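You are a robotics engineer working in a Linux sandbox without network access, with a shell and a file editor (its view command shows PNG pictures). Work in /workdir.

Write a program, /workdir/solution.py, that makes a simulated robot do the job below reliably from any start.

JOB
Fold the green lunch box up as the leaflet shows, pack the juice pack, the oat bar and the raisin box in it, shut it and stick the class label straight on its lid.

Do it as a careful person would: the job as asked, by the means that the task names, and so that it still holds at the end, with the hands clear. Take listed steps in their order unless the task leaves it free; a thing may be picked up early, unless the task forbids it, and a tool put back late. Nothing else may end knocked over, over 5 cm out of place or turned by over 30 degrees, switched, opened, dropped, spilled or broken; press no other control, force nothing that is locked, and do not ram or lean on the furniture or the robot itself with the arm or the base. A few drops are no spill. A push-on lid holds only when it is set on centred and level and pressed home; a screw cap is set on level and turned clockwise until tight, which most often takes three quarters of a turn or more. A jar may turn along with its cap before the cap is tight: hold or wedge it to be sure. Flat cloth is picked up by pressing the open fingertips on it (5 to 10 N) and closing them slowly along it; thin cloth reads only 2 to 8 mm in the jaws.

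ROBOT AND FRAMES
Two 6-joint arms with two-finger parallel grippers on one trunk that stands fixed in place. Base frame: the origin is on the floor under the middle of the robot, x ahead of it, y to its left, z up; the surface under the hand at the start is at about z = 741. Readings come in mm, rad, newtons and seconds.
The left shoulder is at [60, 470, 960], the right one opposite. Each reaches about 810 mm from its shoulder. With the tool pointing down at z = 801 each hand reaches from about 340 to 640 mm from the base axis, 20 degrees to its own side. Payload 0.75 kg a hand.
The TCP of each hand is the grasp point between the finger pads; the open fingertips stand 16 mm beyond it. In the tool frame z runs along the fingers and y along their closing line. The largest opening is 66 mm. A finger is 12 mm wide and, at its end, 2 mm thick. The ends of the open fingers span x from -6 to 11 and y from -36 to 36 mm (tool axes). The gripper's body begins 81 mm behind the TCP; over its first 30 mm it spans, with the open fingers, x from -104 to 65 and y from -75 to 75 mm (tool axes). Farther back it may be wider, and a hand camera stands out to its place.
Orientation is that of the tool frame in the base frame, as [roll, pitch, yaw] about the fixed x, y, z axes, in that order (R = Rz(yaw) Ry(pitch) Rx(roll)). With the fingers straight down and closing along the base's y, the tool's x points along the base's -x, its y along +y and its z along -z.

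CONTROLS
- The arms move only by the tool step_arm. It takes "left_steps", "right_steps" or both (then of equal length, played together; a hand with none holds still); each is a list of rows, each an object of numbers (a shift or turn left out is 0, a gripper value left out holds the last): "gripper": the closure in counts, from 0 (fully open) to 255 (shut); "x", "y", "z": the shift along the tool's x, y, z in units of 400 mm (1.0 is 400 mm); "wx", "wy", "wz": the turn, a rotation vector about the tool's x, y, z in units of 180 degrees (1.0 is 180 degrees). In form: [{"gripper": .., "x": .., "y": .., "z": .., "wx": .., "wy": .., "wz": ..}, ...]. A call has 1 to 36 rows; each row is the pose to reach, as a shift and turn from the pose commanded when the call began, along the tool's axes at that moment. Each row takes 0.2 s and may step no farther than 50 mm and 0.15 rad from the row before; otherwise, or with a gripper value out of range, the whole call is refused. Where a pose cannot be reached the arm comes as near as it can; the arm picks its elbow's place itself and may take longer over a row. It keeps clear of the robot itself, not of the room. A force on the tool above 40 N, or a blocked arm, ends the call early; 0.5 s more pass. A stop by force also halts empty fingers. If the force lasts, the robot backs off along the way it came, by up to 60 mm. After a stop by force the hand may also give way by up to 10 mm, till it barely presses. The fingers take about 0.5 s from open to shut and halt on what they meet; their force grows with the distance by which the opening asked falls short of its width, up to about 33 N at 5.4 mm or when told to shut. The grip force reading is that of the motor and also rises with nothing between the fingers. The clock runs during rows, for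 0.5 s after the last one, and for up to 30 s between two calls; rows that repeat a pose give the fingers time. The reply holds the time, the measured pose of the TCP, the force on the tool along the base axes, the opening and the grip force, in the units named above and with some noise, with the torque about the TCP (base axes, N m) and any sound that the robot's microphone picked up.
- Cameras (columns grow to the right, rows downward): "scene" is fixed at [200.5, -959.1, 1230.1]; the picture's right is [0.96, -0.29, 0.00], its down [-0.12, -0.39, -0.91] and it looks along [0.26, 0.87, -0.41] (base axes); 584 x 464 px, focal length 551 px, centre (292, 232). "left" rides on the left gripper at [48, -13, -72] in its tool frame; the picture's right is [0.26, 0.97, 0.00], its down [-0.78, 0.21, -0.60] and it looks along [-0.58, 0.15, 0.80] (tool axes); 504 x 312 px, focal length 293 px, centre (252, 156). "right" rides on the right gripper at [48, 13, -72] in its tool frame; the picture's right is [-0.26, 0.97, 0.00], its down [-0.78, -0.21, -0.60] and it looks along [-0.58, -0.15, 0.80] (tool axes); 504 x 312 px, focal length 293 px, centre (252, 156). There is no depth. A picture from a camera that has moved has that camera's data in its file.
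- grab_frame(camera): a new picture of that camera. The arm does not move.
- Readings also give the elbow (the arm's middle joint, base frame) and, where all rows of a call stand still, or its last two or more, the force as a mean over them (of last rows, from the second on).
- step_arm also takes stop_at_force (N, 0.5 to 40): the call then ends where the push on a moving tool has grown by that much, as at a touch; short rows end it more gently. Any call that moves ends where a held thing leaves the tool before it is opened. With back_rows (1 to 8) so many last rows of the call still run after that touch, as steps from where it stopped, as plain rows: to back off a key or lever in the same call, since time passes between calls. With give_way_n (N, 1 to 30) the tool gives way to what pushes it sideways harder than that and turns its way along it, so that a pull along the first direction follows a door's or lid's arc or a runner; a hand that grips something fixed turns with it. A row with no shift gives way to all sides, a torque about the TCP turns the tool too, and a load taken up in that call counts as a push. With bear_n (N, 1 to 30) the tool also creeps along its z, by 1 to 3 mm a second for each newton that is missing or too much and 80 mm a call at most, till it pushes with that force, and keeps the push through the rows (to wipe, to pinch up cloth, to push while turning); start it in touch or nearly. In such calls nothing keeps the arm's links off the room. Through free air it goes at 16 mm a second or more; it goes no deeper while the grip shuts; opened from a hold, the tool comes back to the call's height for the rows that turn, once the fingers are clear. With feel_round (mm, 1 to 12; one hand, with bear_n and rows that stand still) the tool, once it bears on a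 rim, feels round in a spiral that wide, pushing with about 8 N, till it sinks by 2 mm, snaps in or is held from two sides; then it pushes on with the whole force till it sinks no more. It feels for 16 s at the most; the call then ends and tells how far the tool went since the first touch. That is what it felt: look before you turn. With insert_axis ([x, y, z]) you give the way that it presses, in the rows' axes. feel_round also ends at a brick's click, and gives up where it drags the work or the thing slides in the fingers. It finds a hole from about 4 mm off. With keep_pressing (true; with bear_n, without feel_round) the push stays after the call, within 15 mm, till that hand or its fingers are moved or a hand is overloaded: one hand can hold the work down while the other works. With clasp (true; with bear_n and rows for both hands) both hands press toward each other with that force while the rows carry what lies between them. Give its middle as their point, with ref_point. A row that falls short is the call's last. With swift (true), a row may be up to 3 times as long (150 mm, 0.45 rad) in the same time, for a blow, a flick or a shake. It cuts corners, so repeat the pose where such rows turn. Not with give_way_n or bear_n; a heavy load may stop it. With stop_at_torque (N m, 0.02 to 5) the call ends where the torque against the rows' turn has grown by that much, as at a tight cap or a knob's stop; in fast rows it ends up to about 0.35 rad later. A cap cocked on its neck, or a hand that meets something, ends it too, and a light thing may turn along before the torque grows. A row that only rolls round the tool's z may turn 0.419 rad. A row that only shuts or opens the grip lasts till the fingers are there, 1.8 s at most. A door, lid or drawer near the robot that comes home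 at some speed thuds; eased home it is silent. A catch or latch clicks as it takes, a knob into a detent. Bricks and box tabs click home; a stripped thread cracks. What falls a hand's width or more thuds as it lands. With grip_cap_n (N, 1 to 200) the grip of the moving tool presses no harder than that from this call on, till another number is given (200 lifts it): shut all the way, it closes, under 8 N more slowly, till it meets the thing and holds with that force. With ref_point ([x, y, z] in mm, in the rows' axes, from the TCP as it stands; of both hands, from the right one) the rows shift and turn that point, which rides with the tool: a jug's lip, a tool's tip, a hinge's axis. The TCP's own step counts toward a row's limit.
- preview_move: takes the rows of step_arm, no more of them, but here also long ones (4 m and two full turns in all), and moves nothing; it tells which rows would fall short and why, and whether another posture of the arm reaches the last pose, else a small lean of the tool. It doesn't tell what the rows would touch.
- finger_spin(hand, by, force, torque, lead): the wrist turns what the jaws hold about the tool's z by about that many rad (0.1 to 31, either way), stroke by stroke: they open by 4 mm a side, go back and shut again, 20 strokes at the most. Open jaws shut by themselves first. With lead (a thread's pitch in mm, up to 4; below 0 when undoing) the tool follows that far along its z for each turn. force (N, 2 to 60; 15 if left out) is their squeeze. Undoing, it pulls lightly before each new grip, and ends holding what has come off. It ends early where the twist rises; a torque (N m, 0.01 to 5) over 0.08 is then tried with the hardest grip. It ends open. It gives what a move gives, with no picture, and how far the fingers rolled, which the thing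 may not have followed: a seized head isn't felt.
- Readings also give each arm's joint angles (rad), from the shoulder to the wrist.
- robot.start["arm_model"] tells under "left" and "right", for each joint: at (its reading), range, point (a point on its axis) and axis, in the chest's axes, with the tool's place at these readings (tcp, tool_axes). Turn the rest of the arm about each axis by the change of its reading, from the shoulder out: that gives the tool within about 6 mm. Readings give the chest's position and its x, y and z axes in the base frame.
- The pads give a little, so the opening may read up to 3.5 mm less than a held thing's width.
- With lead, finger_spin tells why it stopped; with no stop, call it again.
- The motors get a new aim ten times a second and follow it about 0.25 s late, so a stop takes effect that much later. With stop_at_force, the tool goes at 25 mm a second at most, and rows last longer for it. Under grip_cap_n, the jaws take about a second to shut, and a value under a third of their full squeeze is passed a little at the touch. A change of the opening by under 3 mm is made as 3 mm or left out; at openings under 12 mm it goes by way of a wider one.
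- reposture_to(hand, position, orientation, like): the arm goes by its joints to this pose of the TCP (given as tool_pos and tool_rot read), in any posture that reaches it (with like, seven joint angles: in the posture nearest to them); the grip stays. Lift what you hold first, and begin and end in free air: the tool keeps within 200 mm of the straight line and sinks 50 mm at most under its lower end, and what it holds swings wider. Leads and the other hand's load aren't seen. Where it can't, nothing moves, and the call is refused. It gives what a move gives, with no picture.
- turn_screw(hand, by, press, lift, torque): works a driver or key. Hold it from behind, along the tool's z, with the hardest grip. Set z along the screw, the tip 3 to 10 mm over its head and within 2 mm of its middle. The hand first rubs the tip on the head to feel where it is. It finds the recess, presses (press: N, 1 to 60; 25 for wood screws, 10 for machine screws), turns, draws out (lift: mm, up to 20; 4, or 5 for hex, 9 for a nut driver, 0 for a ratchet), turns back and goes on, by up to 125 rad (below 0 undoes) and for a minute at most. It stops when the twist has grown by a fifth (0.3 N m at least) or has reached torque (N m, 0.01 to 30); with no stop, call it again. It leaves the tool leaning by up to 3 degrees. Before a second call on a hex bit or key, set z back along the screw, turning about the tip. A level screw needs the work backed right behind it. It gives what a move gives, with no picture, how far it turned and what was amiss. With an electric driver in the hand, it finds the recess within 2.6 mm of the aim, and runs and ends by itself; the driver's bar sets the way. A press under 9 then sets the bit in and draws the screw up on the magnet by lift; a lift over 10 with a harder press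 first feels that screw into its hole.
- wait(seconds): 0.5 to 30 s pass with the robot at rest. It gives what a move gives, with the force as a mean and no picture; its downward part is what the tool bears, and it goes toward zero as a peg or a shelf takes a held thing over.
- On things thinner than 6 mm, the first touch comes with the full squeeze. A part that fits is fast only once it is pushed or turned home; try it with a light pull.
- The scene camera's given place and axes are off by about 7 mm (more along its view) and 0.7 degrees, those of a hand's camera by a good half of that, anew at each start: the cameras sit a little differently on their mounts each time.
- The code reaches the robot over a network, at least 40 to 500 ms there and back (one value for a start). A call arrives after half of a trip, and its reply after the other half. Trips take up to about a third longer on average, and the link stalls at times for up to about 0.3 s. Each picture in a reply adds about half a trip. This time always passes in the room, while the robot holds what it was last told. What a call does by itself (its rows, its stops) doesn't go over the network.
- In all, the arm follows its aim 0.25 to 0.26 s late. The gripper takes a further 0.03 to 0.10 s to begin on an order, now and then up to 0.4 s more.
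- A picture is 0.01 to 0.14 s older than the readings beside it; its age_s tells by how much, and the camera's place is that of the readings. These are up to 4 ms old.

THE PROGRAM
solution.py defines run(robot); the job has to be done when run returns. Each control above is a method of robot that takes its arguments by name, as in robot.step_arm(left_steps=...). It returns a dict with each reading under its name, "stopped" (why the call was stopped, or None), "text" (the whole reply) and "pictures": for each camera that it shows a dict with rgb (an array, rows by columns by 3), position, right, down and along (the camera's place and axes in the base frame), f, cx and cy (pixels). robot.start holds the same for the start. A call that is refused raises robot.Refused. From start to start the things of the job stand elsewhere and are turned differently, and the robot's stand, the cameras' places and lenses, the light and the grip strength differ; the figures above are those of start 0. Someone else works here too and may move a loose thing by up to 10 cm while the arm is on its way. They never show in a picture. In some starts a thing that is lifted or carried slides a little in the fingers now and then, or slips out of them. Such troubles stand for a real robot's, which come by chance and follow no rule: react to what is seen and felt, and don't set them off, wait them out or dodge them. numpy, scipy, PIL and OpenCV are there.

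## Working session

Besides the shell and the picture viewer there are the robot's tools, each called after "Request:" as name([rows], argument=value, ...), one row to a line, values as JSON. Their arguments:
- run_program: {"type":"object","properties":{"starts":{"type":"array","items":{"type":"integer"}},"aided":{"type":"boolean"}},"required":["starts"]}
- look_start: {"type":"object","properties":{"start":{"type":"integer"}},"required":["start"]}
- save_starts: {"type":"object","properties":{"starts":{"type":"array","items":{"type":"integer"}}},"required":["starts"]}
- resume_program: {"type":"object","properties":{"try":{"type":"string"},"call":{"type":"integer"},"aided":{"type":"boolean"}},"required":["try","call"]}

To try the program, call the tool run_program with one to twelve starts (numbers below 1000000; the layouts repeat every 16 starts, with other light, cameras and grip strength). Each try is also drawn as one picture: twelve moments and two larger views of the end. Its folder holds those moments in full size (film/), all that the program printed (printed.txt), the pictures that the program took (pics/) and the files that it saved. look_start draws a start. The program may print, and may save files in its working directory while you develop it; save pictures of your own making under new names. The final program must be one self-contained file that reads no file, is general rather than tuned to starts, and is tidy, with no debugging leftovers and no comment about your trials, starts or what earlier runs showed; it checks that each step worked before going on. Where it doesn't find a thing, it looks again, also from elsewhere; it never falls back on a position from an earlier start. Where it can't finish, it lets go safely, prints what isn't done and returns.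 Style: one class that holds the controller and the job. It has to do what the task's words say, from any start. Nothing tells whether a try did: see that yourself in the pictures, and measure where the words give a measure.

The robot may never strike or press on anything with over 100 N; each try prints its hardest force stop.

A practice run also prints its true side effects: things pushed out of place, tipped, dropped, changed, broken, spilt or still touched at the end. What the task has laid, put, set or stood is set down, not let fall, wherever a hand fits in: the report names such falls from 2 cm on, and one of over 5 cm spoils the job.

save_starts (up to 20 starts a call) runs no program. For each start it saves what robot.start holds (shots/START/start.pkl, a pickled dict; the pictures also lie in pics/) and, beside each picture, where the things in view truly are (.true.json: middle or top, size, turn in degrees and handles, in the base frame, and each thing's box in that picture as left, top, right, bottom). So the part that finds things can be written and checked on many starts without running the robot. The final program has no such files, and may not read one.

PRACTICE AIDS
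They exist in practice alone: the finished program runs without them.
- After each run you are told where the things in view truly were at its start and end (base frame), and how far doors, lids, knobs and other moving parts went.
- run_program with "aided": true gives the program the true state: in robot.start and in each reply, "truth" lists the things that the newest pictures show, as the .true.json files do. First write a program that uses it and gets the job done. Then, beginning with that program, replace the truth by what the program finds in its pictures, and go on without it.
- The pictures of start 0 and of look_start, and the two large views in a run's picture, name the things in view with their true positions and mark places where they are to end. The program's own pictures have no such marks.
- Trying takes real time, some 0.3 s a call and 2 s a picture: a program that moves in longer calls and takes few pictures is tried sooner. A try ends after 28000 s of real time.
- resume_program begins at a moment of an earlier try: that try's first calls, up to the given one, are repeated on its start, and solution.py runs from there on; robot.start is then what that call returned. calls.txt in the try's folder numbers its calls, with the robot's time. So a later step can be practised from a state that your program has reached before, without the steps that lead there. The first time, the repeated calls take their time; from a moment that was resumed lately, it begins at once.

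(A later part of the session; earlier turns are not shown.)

Request:
run_program(starts=[0,2,12,13], aided=true)

```text
start 0: the program ran to its end; ended at 445 s after 187 calls; force stops 0; side effects: none; picture: runs/068_start0/film.png
truly, at the start (base frame, mm): green lunch box middle [346.0, -134.0, 742.0], turned -60.0 degrees; juice pack middle [426.0, -389.0, 756.0], turned 12.0 degrees; green lunch box inside top [350.0, -132.0, 744.0], turned -60.0 degrees; oat bar middle [534.0, -466.0, 749.0], turned 138.0 degrees; raisin box middle [294.0, -412.0, 750.0], turned 49.0 degrees; class label middle [629.0, 252.0, 816.0], turned -122.0 degrees; green lunch box left outer wall middle [282.0, -24.0, 742.0], turned to -0.0 degrees (shut 90.0, open 0.0); green lunch box left wall top middle [266.0, 4.0, 742.0], turned to 0.0 degrees (shut 90.0, open 0.0); green lunch box left inner wall middle [250.0, 32.0, 742.0], turned to 0.0 degrees (shut 90.0, open 0.0); green lunch box left front ear middle [216.0, -72.0, 742.0], turned to -0.0 degrees (shut 90.0, open 0.0); green lunch box left back ear middle [358.0, 9.0, 742.0], turned to 0.0 degrees (shut 90.0, open 0.0); green lunch box front wall middle [274.0, -176.0, 742.0], turned to 0.0 degrees (shut 90.0, open 0.0); green lunch box back wall middle [418.0, -93.0, 742.0], turned to -0.0 degrees (shut 90.0, open 0.0); green lunch box left lid wing middle [435.0, 42.0, 742.0], turned to 0.0 degrees (shut 90.0, open 0.0); green lunch box right front ear middle [335.0, -278.0, 742.0], turned to -0.0 degrees (shut 90.0, open 0.0); green lunch box lid middle [489.0, -52.0, 742.0], turned to -0.0 degrees (shut 90.0, open 0.0)
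truly, at the end (base frame, mm): green lunch box middle [476.0, -115.0, 742.0], turned -68.0 degrees; juice pack middle [415.0, -414.0, 756.0], turned 12.0 degrees; green lunch box inside top [479.0, -114.0, 744.0], turned -68.0 degrees; oat bar middle [534.0, -466.0, 749.0], turned 138.0 degrees; raisin box middle [294.0, -412.0, 750.0], turned 49.0 degrees; class label middle [629.0, 252.0, 816.0], turned -122.0 degrees; green lunch box right front ear middle [471.0, -229.0, 777.0], turned to 66.8 degrees (shut 90.0, open 0.0); green lunch box right outer wall middle [522.0, -233.0, 750.0], turned to 15.2 degrees (shut 90.0, open 0.0); green lunch box right wall top middle [534.0, -262.0, 758.0], turned to 1.1 degrees (shut 90.0, open 0.0); green lunch box front wall middle [414.0, -140.0, 768.0], turned to 63.7 degrees (shut 90.0, open 0.0); green lunch box right inner wall middle [545.0, -290.0, 767.0], turned to 0.0 degrees (shut 90.0, open 0.0); green lunch box right back ear middle [559.0, -195.0, 777.0], turned to 65.9 degrees (shut 90.0, open 0.0); green lunch box right lid wing middle [615.0, -176.0, 840.0], turned to 0.3 degrees (shut 90.0, open 0.0); green lunch box back wall middle [539.0, -90.0, 768.0], turned to 61.7 degrees (shut 90.0, open 0.0); green lunch box lid middle [575.0, -76.0, 839.0], turned to -0.8 degrees (shut 90.0, open 0.0); green lunch box left front ear middle [391.0, -33.0, 776.0], turned to 57.7 degrees (shut 90.0, open 0.0)
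truly, parts that move: green lunch box left outer wall turns from 90 (shut) to 0 (open) degrees: -0 at the start, -0 to 16.6 on the way, 16.6 at the end; green lunch box left wall top turns from 90 (shut) to 0 (open) degrees: 0 at the start, 0 to 1.9 on the way, 0.8 at the end; green lunch box left inner wall turns from 90 (shut) to 0 (open) degrees: 0 at the start, 0 to 1.1 on the way, 0.9 at the end; green lunch box left front ear turns from 90 (shut) to 0 (open) degrees: -0 at the start, -2.1 to 98.6 on the way, 57.7 at the end; green lunch box left back ear turns from 90 (shut) to 0 (open) degrees: 0 at the start, -7.5 to 126.1 on the way, 67.9 at the end; green lunch box front wall turns from 90 (shut) to 0 (open) degrees: 0 at the start, 0 to 76.4 on the way, 63.7 at the end; green lunch box back wall turns from 90 (shut) to 0 (open) degrees: -0 at the start, -0.1 to 139.2 on the way, 61.7 at the end; green lunch box left lid wing turns from 90 (shut) to 0 (open) degrees: 0 at the start, -30.7 to 0.1 on the way, -12.8 at the end

start 2: the program ran to its end; ended at 235 s after 147 calls; force stops 0; side effects: none; picture: runs/068_start2/film.png
truly, at the start (base frame, mm): green lunch box middle [318.0, 360.0, 744.0], turned -15.0 degrees; juice pack middle [600.0, 136.0, 758.0], turned 6.0 degrees; green lunch box inside top [319.0, 364.0, 746.0], turned -15.0 degrees; oat bar middle [619.0, 456.0, 751.0], turned -6.0 degrees; raisin box middle [730.0, 334.0, 752.0], turned 98.0 degrees; class label middle [176.0, 714.0, 818.0], turned -53.0 degrees; green lunch box back wall middle [340.0, 440.0, 744.0], turned to -0.0 degrees (shut 90.0, open 0.0); green lunch box lid middle [360.0, 519.0, 744.0], turned to -0.0 degrees (shut 90.0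, open 0.0); green lunch box left back ear middle [224.0, 469.0, 744.0], turned to 0.0 degrees (shut 90.0, open 0.0); green lunch box left lid wing middle [256.0, 547.0, 744.0], turned to 0.0 degrees (shut 90.0, open 0.0); green lunch box left outer wall middle [195.0, 392.0, 744.0], turned to -0.0 degrees (shut 90.0, open 0.0); green lunch box tuck flap middle [380.0, 594.0, 744.0], turned to -0.0 degrees (shut 90.0, open 0.0); green lunch box right back ear middle [454.0, 409.0, 744.0], turned to 0.0 degrees (shut 90.0, open 0.0); green lunch box right lid wing middle [465.0, 492.0, 744.0], turned to 0.0 degrees (shut 90.0, open 0.0); green lunch box left wall top middle [164.0, 400.0, 744.0], turned to 0.0 degrees (shut 90.0, open 0.0); green lunch box front wall middle [297.0, 280.0, 744.0], turned to 0.0 degrees (shut 90.0, open 0.0)
truly, at the end (base frame, mm): green lunch box middle [337.0, 345.0, 744.0], turned -4.0 degrees; juice pack middle [600.0, 136.0, 758.0], turned 6.0 degrees; green lunch box inside top [337.0, 349.0, 746.0], turned -4.0 degrees; oat bar middle [619.0, 456.0, 751.0], turned -6.0 degrees; raisin box middle [730.0, 334.0, 752.0], turned 98.0 degrees; green lunch box right front ear middle [451.0, 273.0, 770.0], turned to -1.0 degrees (shut 90.0, open 0.0); green lunch box right wall top middle [497.0, 334.0, 745.0], turned to 1.1 degrees (shut 90.0, open 0.0); green lunch box right outer wall middle [464.0, 336.0, 744.0], turned to 0.7 degrees (shut 90.0, open 0.0); green lunch box right inner wall middle [528.0, 331.0, 747.0], turned to 1.2 degrees (shut 90.0, open 0.0); green lunch box front wall middle [333.0, 281.0, 771.0], turned to 69.3 degrees (shut 90.0, open 0.0); green lunch box right back ear middle [459.0, 395.0, 772.0],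 turned to 13.9 degrees (shut 90.0, open 0.0); green lunch box right lid wing middle [452.0, 434.0, 847.0], turned to -9.5 degrees (shut 90.0, open 0.0); green lunch box back wall middle [342.0, 409.0, 771.0], turned to 69.1 degrees (shut 90.0, open 0.0); green lunch box lid middle [344.0, 438.0, 847.0], turned to 0.4 degrees (shut 90.0, open 0.0); green lunch box tuck flap middle [346.0, 465.0, 920.0], turned to -0.0 degrees (shut 90.0, open 0.0); green lunch box left front ear middle [214.0, 290.0, 770.0], turned to 0.9 degrees (shut 90.0, open 0.0)
truly, parts that move: green lunch box back wall turns from 90 (shut) to 0 (open) degrees: -0 at the start, -0.1 to 138.6 on the way, 69.1 at the end; green lunch box lid turns from 90 (shut) to 0 (open) degrees: -0 at the start, -0.5 to 0.9 on the way, 0.4 at the end; green lunch box left back ear turns from 90 (shut) to 0 (open) degrees: 0 at the start, 0 to 0 on the way, 0 at the end; green lunch box left lid wing turns from 90 (shut) to 0 (open) degrees: 0 at the start, 0 to 1.2 on the way, 1.2 at the end; green lunch box left outer wall turns from 90 (shut) to 0 (open) degrees: -0 at the start, -0 to 0.3 on the way, 0.2 at the end; green lunch box tuck flap turns from 90 (shut) to 0 (open) degrees: -0 at the start, -0 to -0 on the way, -0 at the end; green lunch box right back ear turns from 90 (shut) to 0 (open) degrees: 0 at the start, -6.5 to 64.1 on the way, 13.9 at the end; green lunch box right lid wing turns from 90 (shut) to 0 (open) degrees: 0 at the start, -24.5 to 0.8 on the way, -9.5 at the end

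start 12: the program ran to its end; ended at 147 s after 62 calls; force stops 0; side effects: none; picture: runs/068_start12/film.png
truly, at the start (base frame, mm): green lunch box middle [413.0, 209.0, 737.0], turned -55.0 degrees; juice pack middle [436.0, -248.0, 750.0], turned -49.0 degrees; green lunch box inside top [416.0, 212.0, 738.0], turned -55.0 degrees; oat bar middle [576.0, -106.0, 744.0], turned 146.0 degrees; raisin box middle [448.0, -85.0, 744.0], turned 93.0 degrees; class label middle [435.0, 546.0, 811.0], turned -91.0 degrees; green lunch box left back ear middle [410.0, 353.0, 737.0], turned to 0.0 degrees (shut 90.0, open 0.0); green lunch box back wall middle [480.0, 257.0, 737.0], turned to -0.0 degrees (shut 90.0, open 0.0); green lunch box left outer wall middle [339.0, 313.0, 737.0], turned to -0.0 degrees (shut 90.0, open 0.0); green lunch box left wall top middle [320.0, 340.0, 737.0], turned to 0.0 degrees (shut 90.0, open 0.0); green lunch box left lid wing middle [484.0, 393.0, 737.0], turned to 0.0 degrees (shut 90.0, open 0.0); green lunch box lid middle [547.0, 305.0, 737.0], turned to -0.0 degrees (shut 90.0, open 0.0); green lunch box right front ear middle [415.0, 65.0, 737.0], turned to -0.0 degrees (shut 90.0, open 0.0); green lunch box left inner wall middle [302.0, 365.0, 737.0], turned to 0.0 degrees (shut 90.0, open 0.0); green lunch box left front ear middle [277.0, 259.0, 737.0], turned to -0.0 degrees (shut 90.0, open 0.0); green lunch box front wall middle [345.0, 161.0, 737.0], turned to 0.0 degrees (shut 90.0, open 0.0)
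truly, at the end (base frame, mm): green lunch box middle [413.0, 209.0, 737.0], turned -55.0 degrees; juice pack middle [436.0, -248.0, 750.0], turned -49.0 degrees; green lunch box inside top [416.0, 212.0, 738.0], turned -55.0 degrees; oat bar middle [576.0, -106.0, 744.0], turned 146.0 degrees; raisin box middle [448.0, -85.0, 744.0], turned 93.0 degrees; leaflet middle [782.0, 274.0, 868.0], turned -72.0 degrees; green lunch box right lid wing middle [610.0, 217.0, 737.0], turned to 0.0 degrees (shut 90.0, open 0.0); green lunch box tuck flap middle [610.0, 350.0, 737.0], turned to -0.0 degrees (shut 90.0, open 0.0); green lunch box lid middle [547.0, 305.0, 737.0], turned to -0.0 degrees (shut 90.0, open 0.0); green lunch box right back ear middle [548.0, 160.0, 737.0], turned to 0.0 degrees (shut 90.0, open 0.0); green lunch box back wall middle [480.0, 257.0, 737.0], turned to -0.0 degrees (shut 90.0, open 0.0); green lunch box left lid wing middle [484.0, 393.0, 737.0], turned to 0.0 degrees (shut 90.0, open 0.0); green lunch box right wall top middle [505.0, 79.0, 737.0], turned to 0.0 degrees (shut 90.0, open 0.0); green lunch box right outer wall middle [486.0, 105.0, 737.0], turned to -0.0 degrees (shut 90.0, open 0.0); green lunch box right inner wall middle [524.0, 53.0, 737.0], turned to 0.0 degrees (shut 90.0, open 0.0); green lunch box left back ear middle [410.0, 353.0, 737.0], turned to 0.0 degrees (shut 90.0, open 0.0)
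truly, parts that move: green lunch box left back ear turns from 90 (shut) to 0 (open) degrees: 0 at the start, 0 to 0 on the way, 0 at the end; green lunch box back wall turns from 90 (shut) to 0 (open) degrees: -0 at the start, -0 to -0 on the way, -0 at the end; green lunch box left outer wall turns from 90 (shut) to 0 (open) degrees: -0 at the start, -0 to -0 on the way, -0 at the end; green lunch box left wall top turns from 90 (shut) to 0 (open) degrees: 0 at the start, 0 to 0 on the way, 0 at the end; green lunch box left lid wing turns from 90 (shut) to 0 (open) degrees: 0 at the start, 0 to 0 on the way, 0 at the end; green lunch box lid turns from 90 (shut) to 0 (open) degrees: -0 at the start, -0 to -0 on the way, -0 at the end; green lunch box right front ear turns from 90 (shut) to 0 (open) degrees: -0 at the start, -0 to -0 on the way, -0 at the end; green lunch box left inner wall turns from 90 (shut) to 0 (open) degrees: 0 at the start, 0 to 0 on the way, 0 at the end

start 13: the program ran to its end; ended at 436 s after 245 calls; force stops 3, the hardest at 40 N; side effects: lunch box is still touched; picture: runs/068_start13/film.png
truly, at the start (base frame, mm): green lunch box middle [417.0, -10.0, 735.0], turned 72.0 degrees; juice pack middle [352.0, -359.0, 749.0], turned -95.0 degrees; green lunch box inside top [413.0, -9.0, 737.0], turned 72.0 degrees; oat bar middle [495.0, -327.0, 742.0], turned 31.0 degrees; raisin box middle [261.0, -193.0, 743.0], turned 53.0 degrees; class label middle [493.0, 400.0, 809.0], turned -64.0 degrees; green lunch box back wall middle [337.0, 15.0, 735.0], turned to -0.0 degrees (shut 90.0, open 0.0); green lunch box right back ear middle [375.0, 127.0, 735.0], turned to 0.0 degrees (shut 90.0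, open 0.0); green lunch box right lid wing middle [292.0, 143.0, 735.0], turned to 0.0 degrees (shut 90.0, open 0.0); green lunch box lid middle [260.0, 40.0, 735.0], turned to -0.0 degrees (shut 90.0, open 0.0); green lunch box right outer wall middle [455.0, 111.0, 735.0], turned to -0.0 degrees (shut 90.0, open 0.0); green lunch box right wall top middle [465.0, 142.0, 735.0], turned to 0.0 degrees (shut 90.0, open 0.0); green lunch box tuck flap middle [186.0, 63.0, 735.0], turned to -0.0 degrees (shut 90.0, open 0.0); green lunch box right inner wall middle [475.0, 172.0, 735.0], turned to 0.0 degrees (shut 90.0, open 0.0); green lunch box left back ear middle [303.0, -99.0, 735.0], turned to 0.0 degrees (shut 90.0, open 0.0); green lunch box left lid wing middle [227.0, -63.0, 735.0], turned to 0.0 degrees (shut 90.0, open 0.0)
truly, at the end (base frame, mm): green lunch box middle [355.0, -18.0, 735.0], turned 84.0 degrees; juice pack middle [352.0, -359.0, 749.0], turned -95.0 degrees; green lunch box inside top [351.0, -17.0, 737.0], turned 84.0 degrees; oat bar middle [495.0, -327.0, 742.0], turned 31.0 degrees; raisin box middle [231.0, -190.0, 743.0], turned 63.0 degrees; class label middle [493.0, 400.0, 809.0], turned -64.0 degrees; green lunch box front wall middle [438.0, -27.0, 736.0], turned to 1.0 degrees (shut 90.0, open 0.0); green lunch box left front ear middle [424.0, -145.0, 736.0], turned to 0.0 degrees (shut 90.0, open 0.0); green lunch box left outer wall middle [342.0, -145.0, 736.0], turned to 0.3 degrees (shut 90.0, open 0.0); green lunch box back wall middle [273.0, -9.0, 736.0], turned to 0.2 degrees (shut 90.0, open 0.0); green lunch box left back ear middle [261.0, -127.0, 736.0], turned to -0.0 degrees (shut 90.0, open 0.0); green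 lunch box right front ear middle [449.0, 91.0, 736.0], turned to 0.9 degrees (shut 90.0, open 0.0); green lunch box left inner wall middle [335.0, -208.0, 736.0], turned to -0.0 degrees (shut 90.0, open 0.0); green lunch box right outer wall middle [369.0, 109.0, 735.0], turned to 0.3 degrees (shut 90.0, open 0.0); green lunch box right wall top middle [373.0, 141.0, 736.0], turned to 0.5 degrees (shut 90.0, open 0.0); green lunch box right back ear middle [287.0, 109.0, 736.0], turned to 0.9 degrees (shut 90.0, open 0.0)
truly, parts that move: green lunch box back wall turns from 90 (shut) to 0 (open) degrees: -0 at the start, -0.2 to 0.2 on the way, 0.2 at the end; green lunch box right back ear turns from 90 (shut) to 0 (open) degrees: 0 at the start, 0 to 0.9 on the way, 0.9 at the end; green lunch box right lid wing turns from 90 (shut) to 0 (open) degrees: 0 at the start, 0 to 0 on the way, 0 at the end; green lunch box lid turns from 90 (shut) to 0 (open) degrees: -0 at the start, -0 to -0 on the way, -0 at the end; green lunch box right outer wall turns from 90 (shut) to 0 (open) degrees: -0 at the start, -0 to 0.7 on the way, 0.3 at the end; green lunch box right wall top turns from 90 (shut) to 0 (open) degrees: 0 at the start, 0 to 0.5 on the way, 0.5 at the end; green lunch box tuck flap turns from 90 (shut) to 0 (open) degrees: -0 at the start, -0 to -0 on the way, -0 at the end; green lunch box right inner wall turns from 90 (shut) to 0 (open) degrees: 0 at the start, 0 to 0 on the way, 0 at the end
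```

```bash
cd /workdir; ls; ls dev dev/src; wc -l dev/src/*; cat dev/o.sh; ls runs | tail -5; ls runs/068*
```

```text
dev
pics
runs
shots
solution.py
start0
dev:
build.py
core.py
dbg.py
det.py
ed.py
fit0.py
fit1.py
fit2.py
fr.py
fr2.py
fr3.py
fr4.py
fr5.py
harness.py
hull.py
last_test.py
lay.py
lib0.py
lib1.py
lib2.py
mall.sh
mock.py
mont.py
o.sh
off.py
ov.py
show.sh
src
src_v1

dev/src:
00_head.py
10_arm.py
20_world.py
30_sight.py
40_plan.py
50_survey.py
60_fold.py
  224 dev/src/00_head.py
  165 dev/src/10_arm.py
  114 dev/src/20_world.py
  245 dev/src/30_sight.py
  233 dev/src/40_plan.py
  200 dev/src/50_survey.py
  280 dev/src/60_fold.py
 1461 total
#!/bin/bash
# o.sh [pattern-to-drop] : out.txt of the latest run(s)
n=$(ls /workdir/runs | sort | tail -1 | cut -d_ -f1)
for d in /workdir/runs/${n}_*; do echo "# $(basename $d)"; grep -Ev "${1:-^obs.* ok }" $d/out.txt | cut -c1-${W:-230}; done
065_start12
068_start0
068_start12
068_start13
068_start2
runs/068_start0:
calls.txt
film
film.png
log.pkl
out.txt
pics
printed.txt
solution.py

runs/068_start12:
calls.txt
film
film.png
log.pkl
out.txt
pics
printed.txt
solution.py

runs/068_start13:
calls.txt
film
film.png
log.pkl
out.txt
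pics
printed.txt
solution.py

runs/068_start2:
calls.txt
film
film.png
log.pkl
out.txt
pics
printed.txt
solution.py
```

```bash
cd /workdir; cat dev/src/00_head.py dev/src/10_arm.py dev/src/20_world.py
```

```text
"""Folds the lunch box, packs it, shuts it and labels it.

Lengths are in mm, joint angles in rad, all other angles in degrees; poses are 4x4 matrices.
The box frame lies under the middle of the floor: x along the long side, y toward the lid, z up.
"""
import contextlib
import itertools
from collections import Counter, namedtuple
from types import SimpleNamespace

import cv2
import numpy as np
from numpy.linalg import inv, norm
from scipy.ndimage import distance_transform_edt
from scipy.optimize import least_squares
from scipy.sparse import csgraph, csr_matrix
from scipy.spatial import ConvexHull, cKDTree
from scipy.spatial.transform import Rotation

X, Y, Z = np.eye(3)
ORIGIN = np.zeros(3)


def vec(*values):
    return np.array(values, float)


def unit(v):
    return v / np.maximum(norm(v, axis=-1, keepdims=True), 1e-12)


def sin(degrees):
    return np.sin(np.radians(degrees))


def cos(degrees):
    return np.cos(np.radians(degrees))


def polar(radius, degrees):
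    return radius * vec(cos(degrees), sin(degrees))


def wrap(angle, period=360):
    return (angle + period / 2) % period - period / 2


def bearing(v):
    return np.degrees(np.arctan2(v[1], v[0]))


def shift(v):
    pose = np.eye(4)
    pose[:3, 3] = v
    return pose


def turn(axis, degrees=1.0, about=ORIGIN):
    pose = np.eye(4)
    pose[:3, :3] = cv2.Rodrigues(np.radians(degrees) * axis)[0]
    pose[:3, 3] = about - pose[:3, :3] @ about
    return pose


def frame(origin, z, y):
    """The pose with this origin and z axis whose y axis is as near to y as can be."""
    z = unit(z)
    y = unit(y - z * (y @ z))
    pose = shift(origin)
    pose[:3, :3] = np.c_[np.cross(y, z), y, z]
    return pose


def apply(pose, points):
    return points @ pose[:3, :3].T + pose[:3, 3]


def standing(places, height):
    """The level poses at places (x, y, yaw)."""
    poses = np.tile(np.eye(4), (len(places), 1, 1))
    poses[:, :2, 0], poses[:, :2, 1] = polar(1, places[:, 2]).T, polar(1, places[:, 2] + 90).T
    poses[:, :2, 3], poses[:, 2, 3] = places[:, :2], height
    return poses


def turn_between(a, b):
    """Rotation vector (degrees, in the axes of a) that takes pose a to pose b."""
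    return np.degrees(cv2.Rodrigues(a[:3, :3].T @ b[:3, :3])[0].ravel())


def blend(a, b, share):
    pose = a @ turn(turn_between(a, b), share)
    pose[:3, 3] += share * (b[:3, 3] - a[:3, 3])
    return pose


def corners(xs, ys, zs):
    return np.array(list(itertools.product(xs, ys, zs)), float)


def spread(low, high, spacing):
    return np.linspace(low, high, int(np.ceil(abs(high - low) / spacing)) + 1)


def through(*keys, spacing=6.0):
    """Rows of numbers that run through the key rows in even steps."""
    keys = np.array(keys, float)
    return np.vstack([keys[:1]] + [np.linspace(a, b, int(np.abs(b - a).max() / spacing) + 2)[1:] for a, b in zip(keys, keys[1:])])


def thinned(points, spacing):
    return points[np.unique(np.round(points / spacing) @ (1e8, 1e4, 1), return_index=True)[1]]


def solid(points, spacing=12.0):
    """A convex body: its corners, its bounding planes and a cloud of points on its surface."""
    hull = ConvexHull(points)
    cloud = []
    for a, b, c in points[hull.simplices]:
        n = int(np.ceil(max(norm(b - a), norm(c - a), norm(c - b)) / spacing))
        i, j = np.triu_indices(n + 1)
        cloud.append(a + np.outer(i, b - a) / n + np.outer(n - j, c - a) / n)
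    return SimpleNamespace(corners=points, planes=np.unique(hull.equations.round(3), axis=0),
                           cloud=thinned(np.vstack([points] + cloud), 0.7 * spacing))


def choices(**options):
    """All combinations of the options, those of the earliest values first."""
    picks = sorted(itertools.product(*(range(len(v)) for v in options.values())), key=sum)
    return [{name: values[i] for (name, values), i in zip(options.items(), pick)} for pick in picks]


# The arms.
HANDS = ('left', 'right')
SHOULDER = {'left': vec(60.1, 470, 960.1), 'right': vec(60.1, -470, 960.1)}
JOINT_SIGN = {'left': vec(-1, 1, 1, -1, 1, -1), 'right': np.ones(6)}
UPPER_ARM, ELBOW_OFFSET, FOREARM, HAND = 305.8, 0.1962, 300.0, 199.8
JOINT_LOW = vec(-2.2, -1.7, 0.42, -2.98, -1.77, -2.98)
JOINT_HIGH = vec(2.2, 1.2, 3.0, 2.98, 2.15, 2.98)
SOFTNESS = vec(0, 2.89, 2.03, 15, 10, 40) / 1e6
JOINT_AXES = (2, 1, 1, 2, 1, 2)
PARKED = vec(0, -0.9, 2.45, 0, 1.0, 0)
OPEN = 66.0
TIP = vec(2.5, 0, 16)
MOUNT = {hand: turn(Z, skew) @ frame(vec(50, 0, -73), vec(-0.597, 0, 0.802), -X) for hand, skew in zip(HANDS, (-15, 15))}

# The blank, lying flat: panel -> (parent, direction away from the crease, crease's distance, outline for x >= 0).
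CARD = 3.0
MIDDLE_PANELS = {
    'floor': (None, Y, 0, [(97, -54), (97, 54)]),
    'front': ('floor', -Y, 54, [(0, -101), (5.5, -102.5), (9.5, -106.5), (11, -112.7), (96.5, -112.7), (96.5, -54)]),
    'back': ('floor', Y, 54, [(96.5, 54), (96.5, 113.3)]),
    'lid': ('back', Y, 112, [(88.5, 112), (88.5, 218.5)]),
    'flap': ('lid', Y, 216.5, [(82.8, 216.5), (82.6, 254.1), (77, 264.9), (65.8, 271.3)]),
}
SIDE_PANELS = {
    'front ear': ('front', X, 95, [(95, -110.6), (120.7, -109.1), (145.7, -95), (145.8, -61.5), (141, -56.7), (95, -58.1)]),
    'back ear': ('back', X, 95, [(95, 58.1), (141, 56.7), (145.8, 61.5), (145.7, 95), (120.7, 109.1), (95, 110.6)]),
    'outer': ('floor', X, 98.2, [(98.2, -56), (158, -55.3), (158, 55.3), (98.2, 56)]),
    'top': ('outer', X, 156.2, [(156.2, -51.5), (163, -51.3), (163, 51.3), (156.2, 51.5)]),
    'inner': ('top', X, 163, [(163, -51.3), (221, -48.2), (221, 48.2), (163, 51.3)]),
    'wing': ('lid', X, 87, [(87, 115.1), (102.1, 120.5), (112.3, 128), (122.8, 139), (136.9, 160.6), (136.9, 194.8), (87, 212.7)]),
}
SIDES = {'left': -1, 'right': 1}
INNER, OUTER = 1, -1

# The food: size, and the hue (degrees) of the wrapper.
FOOD = {'juice pack': (vec(45, 78, 30), 26), 'oat bar': (vec(32, 84, 17), 217), 'raisin box': (vec(42, 60, 18), 274)}

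# The label lies on the feeder, its header toward +y; the leaflet leans back toward +x.
LABEL = corners((-30, 30), (-40, 40), (0,))
HEADER = corners((-30, 30), (17, 40), (0,))
FEEDER = corners((-60, 60), (-17, 102), (-75, 0))
LEAFLET = np.array([(0, 190, 0), (0, -190, 0), (155, -190, 268), (155, 190, 268)], float)

# The estimate: the box's place on the table, its creases, then a block of errors for each camera.
BOX_X, BOX_Y, TABLE, YAW, TIPPED = range(5)
PLACE = [BOX_X, BOX_Y, YAW]
CREASES = slice(5, 21)
BLOCK = {'left': 21, 'right': 34, 'scene': 47}
STATES = 60

# A stroke of one hand. plan(**variant) gives its legs, each a list of (pose, opening) waypoints, and act(legs, **variant)
# runs them. The hand may meet the moving panels and the things it is touching; the points in support must lie on the table.
Stroke = namedtuple('Stroke', 'name plan act variants moving touching support', defaults=((), (), (ORIGIN,)))


class Setback(Exception):
    """A step did not go as it should."""


class Slipped(Setback):
    """What the fingers held has left them."""


class LunchBoxJob:
    """The controller of both arms, what is known of the scene, and the steps of the job."""

    def __init__(self, robot):
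        self.robot = robot
        self.reply = robot.start
        self.random = np.random.default_rng(0)
        self.aim = {hand: self.read_joints(hand) for hand in HANDS}
        self.command = {hand: self.read_pose(hand) for hand in HANDS}
        self.friction = {hand: np.zeros(6) for hand in HANDS}
        self.opening = {hand: OPEN for hand in HANDS}
        self.hand = 'left'
        self.workers = list(HANDS)
        self.load = []
        self.push = 0.0
        self.adrift = set()
        self.clicks = 0
        self.done = set()
        self.tries = Counter()
        self.build_robot()
        self.build_blank()
        self.things = {}
        self.casts = {camera: [] for camera in BLOCK}
        self.state = np.zeros(STATES)
        self.state[TABLE] = 741
        arm = [2.0] * 6 + [0.4] * 3 + [3.0] * 3 + [0.7]
        scene = [1e-3] * 6 + [0.7] * 3 + [6.0, 6.0, 12.0, 0.7]
        self.covariance = np.diag(np.r_[30, 30, 8, 8, 0.01, [0.3] * 16, arm, arm, scene] ** 2)

    # ---- Kinematics and motion ----

    @staticmethod
    def links(hand, q):
        """Poses of the waist, upper arm, forearm, rolled forearm, wrist and tool."""
        q = np.degrees(q)
        offset = np.degrees(ELBOW_OFFSET)
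        waist = shift(SHOULDER[hand]) @ turn(Z, q[0])
        upper = waist @ turn(Y, q[1] + offset)
        fore = upper @ shift(UPPER_ARM * Z) @ turn(Y, q[2] - offset)
        rolled = fore @ shift(FOREARM * Z) @ turn(Z, q[3])
        wrist = rolled @ turn(Y, q[4])
        return waist, upper, fore, rolled, wrist, wrist @ shift(HAND * Z) @ turn(Z, q[5])

    def forward(self, hand, q):
        return self.links(hand, q)[-1]

    @staticmethod
    def inverse(hand, poses, bend):
        """Joint angles for each pose, with the wrist bent down (bend = 1) or up (-1)."""
        poses = np.asarray(poses)
        x, y, z = np.moveaxis(poses[..., :3, 3] - HAND * poses[..., :3, 2] - SHOULDER[hand], -1, 0)
        waist = np.arctan2(y, x)
        elbow = np.arccos(np.clip((x * x + y * y + z * z - UPPER_ARM ** 2 - FOREARM ** 2) / (2 * UPPER_ARM * FOREARM), -1, 1))
        shoulder = np.arctan2(np.hypot(x, y), z) - np.arctan2(FOREARM * np.sin(elbow), UPPER_ARM + FOREARM * np.cos(elbow))
        x, y, z = np.moveaxis(poses[..., :3, :3], (-2, -1), (0, 1))
        x, y = x * np.cos(waist) + y * np.sin(waist), y * np.cos(waist) - x * np.sin(waist)
        x, z = x * np.cos(shoulder + elbow) - z * np.sin(shoulder + elbow), z * np.cos(shoulder + elbow) + x * np.sin(shoulder + elbow)
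        return np.stack([waist, shoulder - ELBOW_OFFSET, elbow + ELBOW_OFFSET, np.arctan2(bend * y[2], bend * x[2]),
                         bend * np.arccos(np.clip(z[2], -1, 1)), np.arctan2(bend * z[1], -bend * z[0])], -1)

    @staticmethod
    def joint_room(qs):
        """How far (rad) a run of postures keeps from the joints' ends, from a straight wrist and from a jump."""
        room = np.minimum(np.minimum(qs - JOINT_LOW, JOINT_HIGH - qs), np.abs(qs[..., 4:5]) - 0.2).min((-2, -1))
        return np.minimum(room, 0.8 - np.abs(np.diff(qs, axis=-2)).max((-2, -1), initial=0))

    @staticmethod
    def lag(q, direction):
        """How far the soft joints stay behind their aim, by friction and by the arm's weight."""
        _, upper, fore, rolled, _, tool = LunchBoxJob.links('left', np.r_[0, q[1:]])
        hand = np.cross(tool[:3, :3] @ vec(-10, 0, 85), -0.00736 * Z)
        elbow = hand[1] + 0.01128 * (rolled[0, 3] - fore[0, 3])
        shoulder = elbow + 0.0207 * (fore[0, 3] - upper[0, 3])
        sag = vec(0, 2.89 * shoulder, 2.03 * elbow, 15 * hand @ fore[:3, 2], 10 * hand @ rolled[:3, 1], 40 * hand @ tool[:3, 2])
        return (direction * vec(2.5, 3.6 + 1.5 * abs(shoulder), 5.5, 2.5, 4, 2.5) - sag) / 1000

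    def offsets(self, hand):
        """The true joint angles less their readings."""
        return np.radians(self.state[BLOCK[hand]:BLOCK[hand] + 6])

    def read_pose(self, hand):
        pose = shift(self.reply[hand + '_tool_pos'])
        pose[:3, :3] = Rotation.from_euler('xyz', self.reply[hand + '_tool_rot']).as_matrix()
        return pose

    def read_joints(self, hand):
        return np.delete(np.array(self.reply[hand + '_joint angles'], float), 2) * JOINT_SIGN[hand]

    def posture(self, hand):
        return self.read_joints(hand) + self.offsets(hand)

    def tool(self):
        """Where the working hand truly is."""
        return self.forward(self.hand, self.posture(self.hand))

    def width(self):
        return self.reply[self.hand + '_gripper_width']

    def note(self, reply):
        self.reply = reply
        self.clicks += sum(line.count('click') for line in reply['text'].splitlines() if line.startswith('heard'))

    def reposture(self, hand, q):
        pose = self.forward(hand, q)
        self.note(self.robot.reposture_to(
            hand=hand, position=pose[:3, 3].tolist(), like=np.insert(q * JOINT_SIGN[hand], 2, 0).tolist(),
            orientation=Rotation.from_matrix(pose[:3, :3]).as_euler('xyz').tolist()))
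        self.command[hand], self.aim[hand] = pose, self.read_joints(hand)
        self.adrift.discard(hand)

    def drive(self, hand, qs, openings, **options):
        """Runs a hand through postures (as read), one a row, aiming ahead by the joints' lag."""
        poses = []
        for q in qs:
            self.friction[hand] = np.clip(self.friction[hand] + (q - self.aim[hand]) / 0.001, -1, 1)
            self.aim[hand] = q
            poses.append(self.forward(hand, q + self.lag(q, self.friction[hand])))
        poses, openings = self.rows([(self.command[hand], self.opening[hand])] + list(zip(poses, openings)),
                                    *(1 + 2 * options.get('swift', False)) * vec(49, 8.4))
        openings = self.in_steps(self.opening[hand], openings)
        for first in range(0, len(poses), 36):
            base, rows = self.command[hand], []
            for pose, opening in zip(poses[first:first + 36], openings[first:]):
                values = np.r_[apply(inv(base), pose[:3, 3]) / 400, turn_between(base, pose) / 180,
                               np.clip(255 * (1 - opening / OPEN), 0, 255)]
                rows.append(dict(zip(('x', 'y', 'z', 'wx', 'wy', 'wz', 'gripper'), values.tolist())))
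            self.note(self.robot.step_arm(**{hand + '_steps': rows}, **options))
            self.command[hand], self.opening[hand] = pose, opening
            if self.reply['stopped']:
                self.command[hand], self.aim[hand] = self.read_pose(hand), self.read_joints(hand)
                self.push = 0.0
                self.adrift.add(hand)
                raise (Slipped if 'left the tool' in self.reply['stopped'] else Setback)(self.reply['stopped'])

    @staticmethod
    def rows(waypoints, stride=32.0, swing=6.0):
        """Cuts the way between (pose, opening) waypoints into rows; the first waypoint is left out."""
        poses, openings = [], []
        for (a, wide_a), (b, wide_b) in zip(waypoints, waypoints[1:]):
            n = int(np.ceil(max(norm(b[:3, 3] - a[:3, 3]) / stride, norm(turn_between(a, b)) / swing,
                                abs(wide_b - wide_a) / min(stride, 22), 0.01)))
            for share in np.arange(1, n + 1) / n:
                poses.append(blend(a, b, share))
                openings.append(wide_a + share * (wide_b - wide_a))
        return poses, openings

    def move(self, waypoints, stride=32.0, swing=6.0, dwell=0, push=0.0, **options):
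        """Moves the working hand through (true pose, opening) waypoints; by the last it presses down with push (N)."""
        hand = self.hand
        q = self.aim[hand] + self.offsets(hand)
        q -= self.push * self.give(q)
        poses, openings = self.rows([(self.forward(hand, q), self.opening[hand])] + list(waypoints), stride, swing)
        qs = self.inverse(hand, poses + poses[-1:] * dwell, np.sign(q[4]))
        if self.joint_room(np.vstack([q, qs])) < -0.1:
            raise Setback('the hand cannot follow the way')
        qs += [force * self.give(q) for q, force in zip(qs, np.linspace(push and self.push, push, len(qs) + 1)[1:])]
        self.push = push
        self.drive(hand, qs - self.offsets(hand), openings + openings[-1:] * dwell, **options)

    def insist(self, waypoints, **how):
        """A move in which card may slide out from between the fingers."""
        for waypoint in waypoints:
            for _ in range(6):
                with contextlib.suppress(Slipped):
                    self.move([waypoint], **how)
                    break

    def settle(self, waypoint, tolerance=1.0):
        """Takes out what is left of the servo error at a waypoint in free air."""
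        for _ in range(4):
            if np.abs(apply(self.tool(), TIP) - apply(waypoint[0], TIP)).max() < tolerance:
                return
            self.aim[self.hand] = self.read_joints(self.hand)
            self.move([waypoint])

    def give(self, q):
        """How far the joints yield to one newton on the fingertips from below."""
        links = self.links(self.hand, q)
        tip = apply(links[-1], TIP)
        return SOFTNESS * [np.cross(tip - link[:3, 3], -Z) @ link[:3, axis] for link, axis in zip(links, JOINT_AXES)]

    @staticmethod
    def in_steps(present, openings):
        """The gripper makes no change under 3 mm, so it is led to its last opening in larger ones."""
        result = [openings[-1]]
        for opening in openings[-2::-1]:
            change = opening - result[0]
            result.insert(0, result[0] if abs(change) < 1.7 else result[0] + np.sign(change) * max(abs(change), 3.3))
        for i, opening in enumerate(result):
            if abs(opening - present) >= 3 or opening in (0, OPEN):
                break
            result[i] = present
        return result

    # ---- The shapes of the robot, the box and the other things ----

    def build_robot(self):
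        finger = np.vstack([corners((-2.4, 7.4), (0, 2), (16,)), corners((-26, 38), (5, 27), (-42, -70))])
        self.fingers = {side: solid(finger * vec(1, side, 1)) for side in (-1, 1)}
        self.gripper = [solid(corners((-22, 28), (-75, 75), (-100, -68))),
                        solid(corners((-40, 30), (-32, 32), (-200, -95))),
                        solid(np.array([(x, y, z) for y in (-24, 24) for x, z in
                                        ((-40, -136), (-40, -118), (-63, -96), (-105, -113), (-94, -138))], float))]
        self.lens = {hand: solid(corners((33, 65), (y - 14, y + 14), (-92, -64))) for hand, y in zip(HANDS, (-13, 13))}
        self.upper_arm = solid(corners((-65, 35), (-40, 40), (140, UPPER_ARM + 25)), 25)
        self.forearm = solid(corners((-28, 28), (-36, 36), (-FOREARM, 22)), 25)
        self.plate = solid(corners((-100, 172), (-592, 592), (790, 836)), 18)
        self.pedestal = solid(corners((-75, 75), (-75, 75), (-125, 20)), 25)

    def build_blank(self):
        self.panels = {}
        for name, (parent, out, distance, half) in MIDDLE_PANELS.items():
            self.add_panel(name, parent, out, distance, half + [(-x, y) for x, y in half[::-1] if x])
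        for side, sign in SIDES.items():
            for name, (parent, out, distance, outline) in SIDE_PANELS.items():
                parent = parent if parent in MIDDLE_PANELS else f'{side} {parent}'
                self.add_panel(f'{side} {name}', parent, sign * out, distance, [(sign * x, y) for x, y in outline[::sign]])
        for name, panel in self.panels.items():
            joined = [other for key, other in self.panels.items() if key == panel.parent or other.parent == name]
            panel.cut = np.array([all(cv2.pointPolygonTest(other.outline, tuple(point[:2]), False) < 0 for other in joined)
                                  for point in panel.rim + 2.5 * panel.outward])

    def add_panel(self, name, parent, out, distance, outline):
        flat = np.c_[outline, np.zeros(len(outline))]
        rim, outward = [], []
        for a, b in zip(flat, np.roll(flat, -1, axis=0)):
            for share in spread(0, 1, 5 / norm(b - a))[1:-1]:
                rim.append(a + share * (b - a))
                outward.append(np.cross(unit(b - a), Z))
        index = CREASES.start + len(self.panels) - 1
        self.panels[name] = SimpleNamespace(
            parent=parent, index=index, chain=self.panels[parent].chain + [index] if parent else [],
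            out=out, axis=np.cross(out, Z), pivot=out * distance + CARD / 2 * Z, length=(flat @ out).max() - distance,
            outline=np.float32(outline), rim=np.array(rim), outward=np.array(outward),
            body=solid(np.vstack([flat, flat + CARD * Z]), 10))

    def angle(self, name):
        return self.state[self.panels[name].index]

    def bent(self, angles):
        """The estimate with some creases at other angles."""
        state = self.state.copy()
        for name, angle in angles.items():
            state[self.panels[name].index] = angle
        return state

    def panel_poses(self, state=None):
        """For each panel, the pose that takes it from the flat blank to where it is."""
        state = self.state if state is None else state
        poses = {}
        for name, panel in self.panels.items():
            if panel.parent:
                poses[name] = poses[panel.parent] @ turn(panel.axis, state[panel.index], panel.pivot)
            else:
                poses[name] = self.footing(state) @ turn(-X, state[TIPPED], self.panels['back'].pivot)
        return poses

    def footing(self, state=None):
        """The box frame as it is with the floor on the table."""
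        state = self.state if state is None else state
        return shift(state[:3]) @ turn(Z, state[YAW])

    def box_bodies(self, state=None, without=()):
        return [(self.panels[name].body, pose) for name, pose in self.panel_poses(state).items() if name not in without]

    def hand_bodies(self, hand, tool):
        return [(body, tool) for body in [self.lens[hand]] + self.gripper]

    def finger_bodies(self, tool, opening):
        return [(body, tool @ shift(side * opening / 2 * Y)) for side, body in self.fingers.items()]

    def arm_bodies(self, hand, q, opening=None):
        """The lens, the gripper and the arm, and with an opening the fingers too."""
        _, upper, _, rolled, _, tool = self.links(hand, q)
        bodies = self.hand_bodies(hand, tool) + [(self.forearm, rolled), (self.upper_arm, upper)]
        return bodies if opening is None else bodies + self.finger_bodies(tool, opening)

    def room_bodies(self, without=()):
        """The robot's stand and all things but the box."""
        return [(self.plate, np.eye(4))] + [(thing.body, thing.pose) for name, thing in self.things.items() if name not in without]

    @staticmethod
    def cloud(bodies):
        return np.vstack([np.zeros((0, 3))] + [apply(pose, body.cloud) for body, pose in bodies])

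    @staticmethod
    def gap(bodies, points, enough=30.0):
        """The least distance, up to enough, from the points to the bodies; below zero inside them."""
        for body, pose in bodies:
            local = (points - pose[:3, 3]) @ pose[:3, :3]
            near = local[((local > body.corners.min(0) - abs(enough)) & (local < body.corners.max(0) + abs(enough))).all(1)]
            if len(near):
                enough = min(enough, (near @ body.planes[:, :3].T + body.planes[:, 3]).max(1).min())
        return enough

    @staticmethod
    def hidden(eye, points, bodies, margin=0.0):
        """Which of the points lie behind one of the bodies, grown by a margin."""
        result = np.zeros(len(points), bool)
        for body, pose in bodies:
            normals = body.planes[:, :3] @ pose[:3, :3].T
            height = (normals @ (eye - pose[:3, 3]) + body.planes[:, 3] - margin)[:, None]
            rate = normals @ (points - eye).T
            crossing = -height / np.where(rate == 0, 1e-9, rate)
            enter = np.where(rate < 0, crossing, 0).max(0, initial=0)
            result |= enter < np.where(rate >= 0, crossing, 1).min(0, initial=1)
        return result
```

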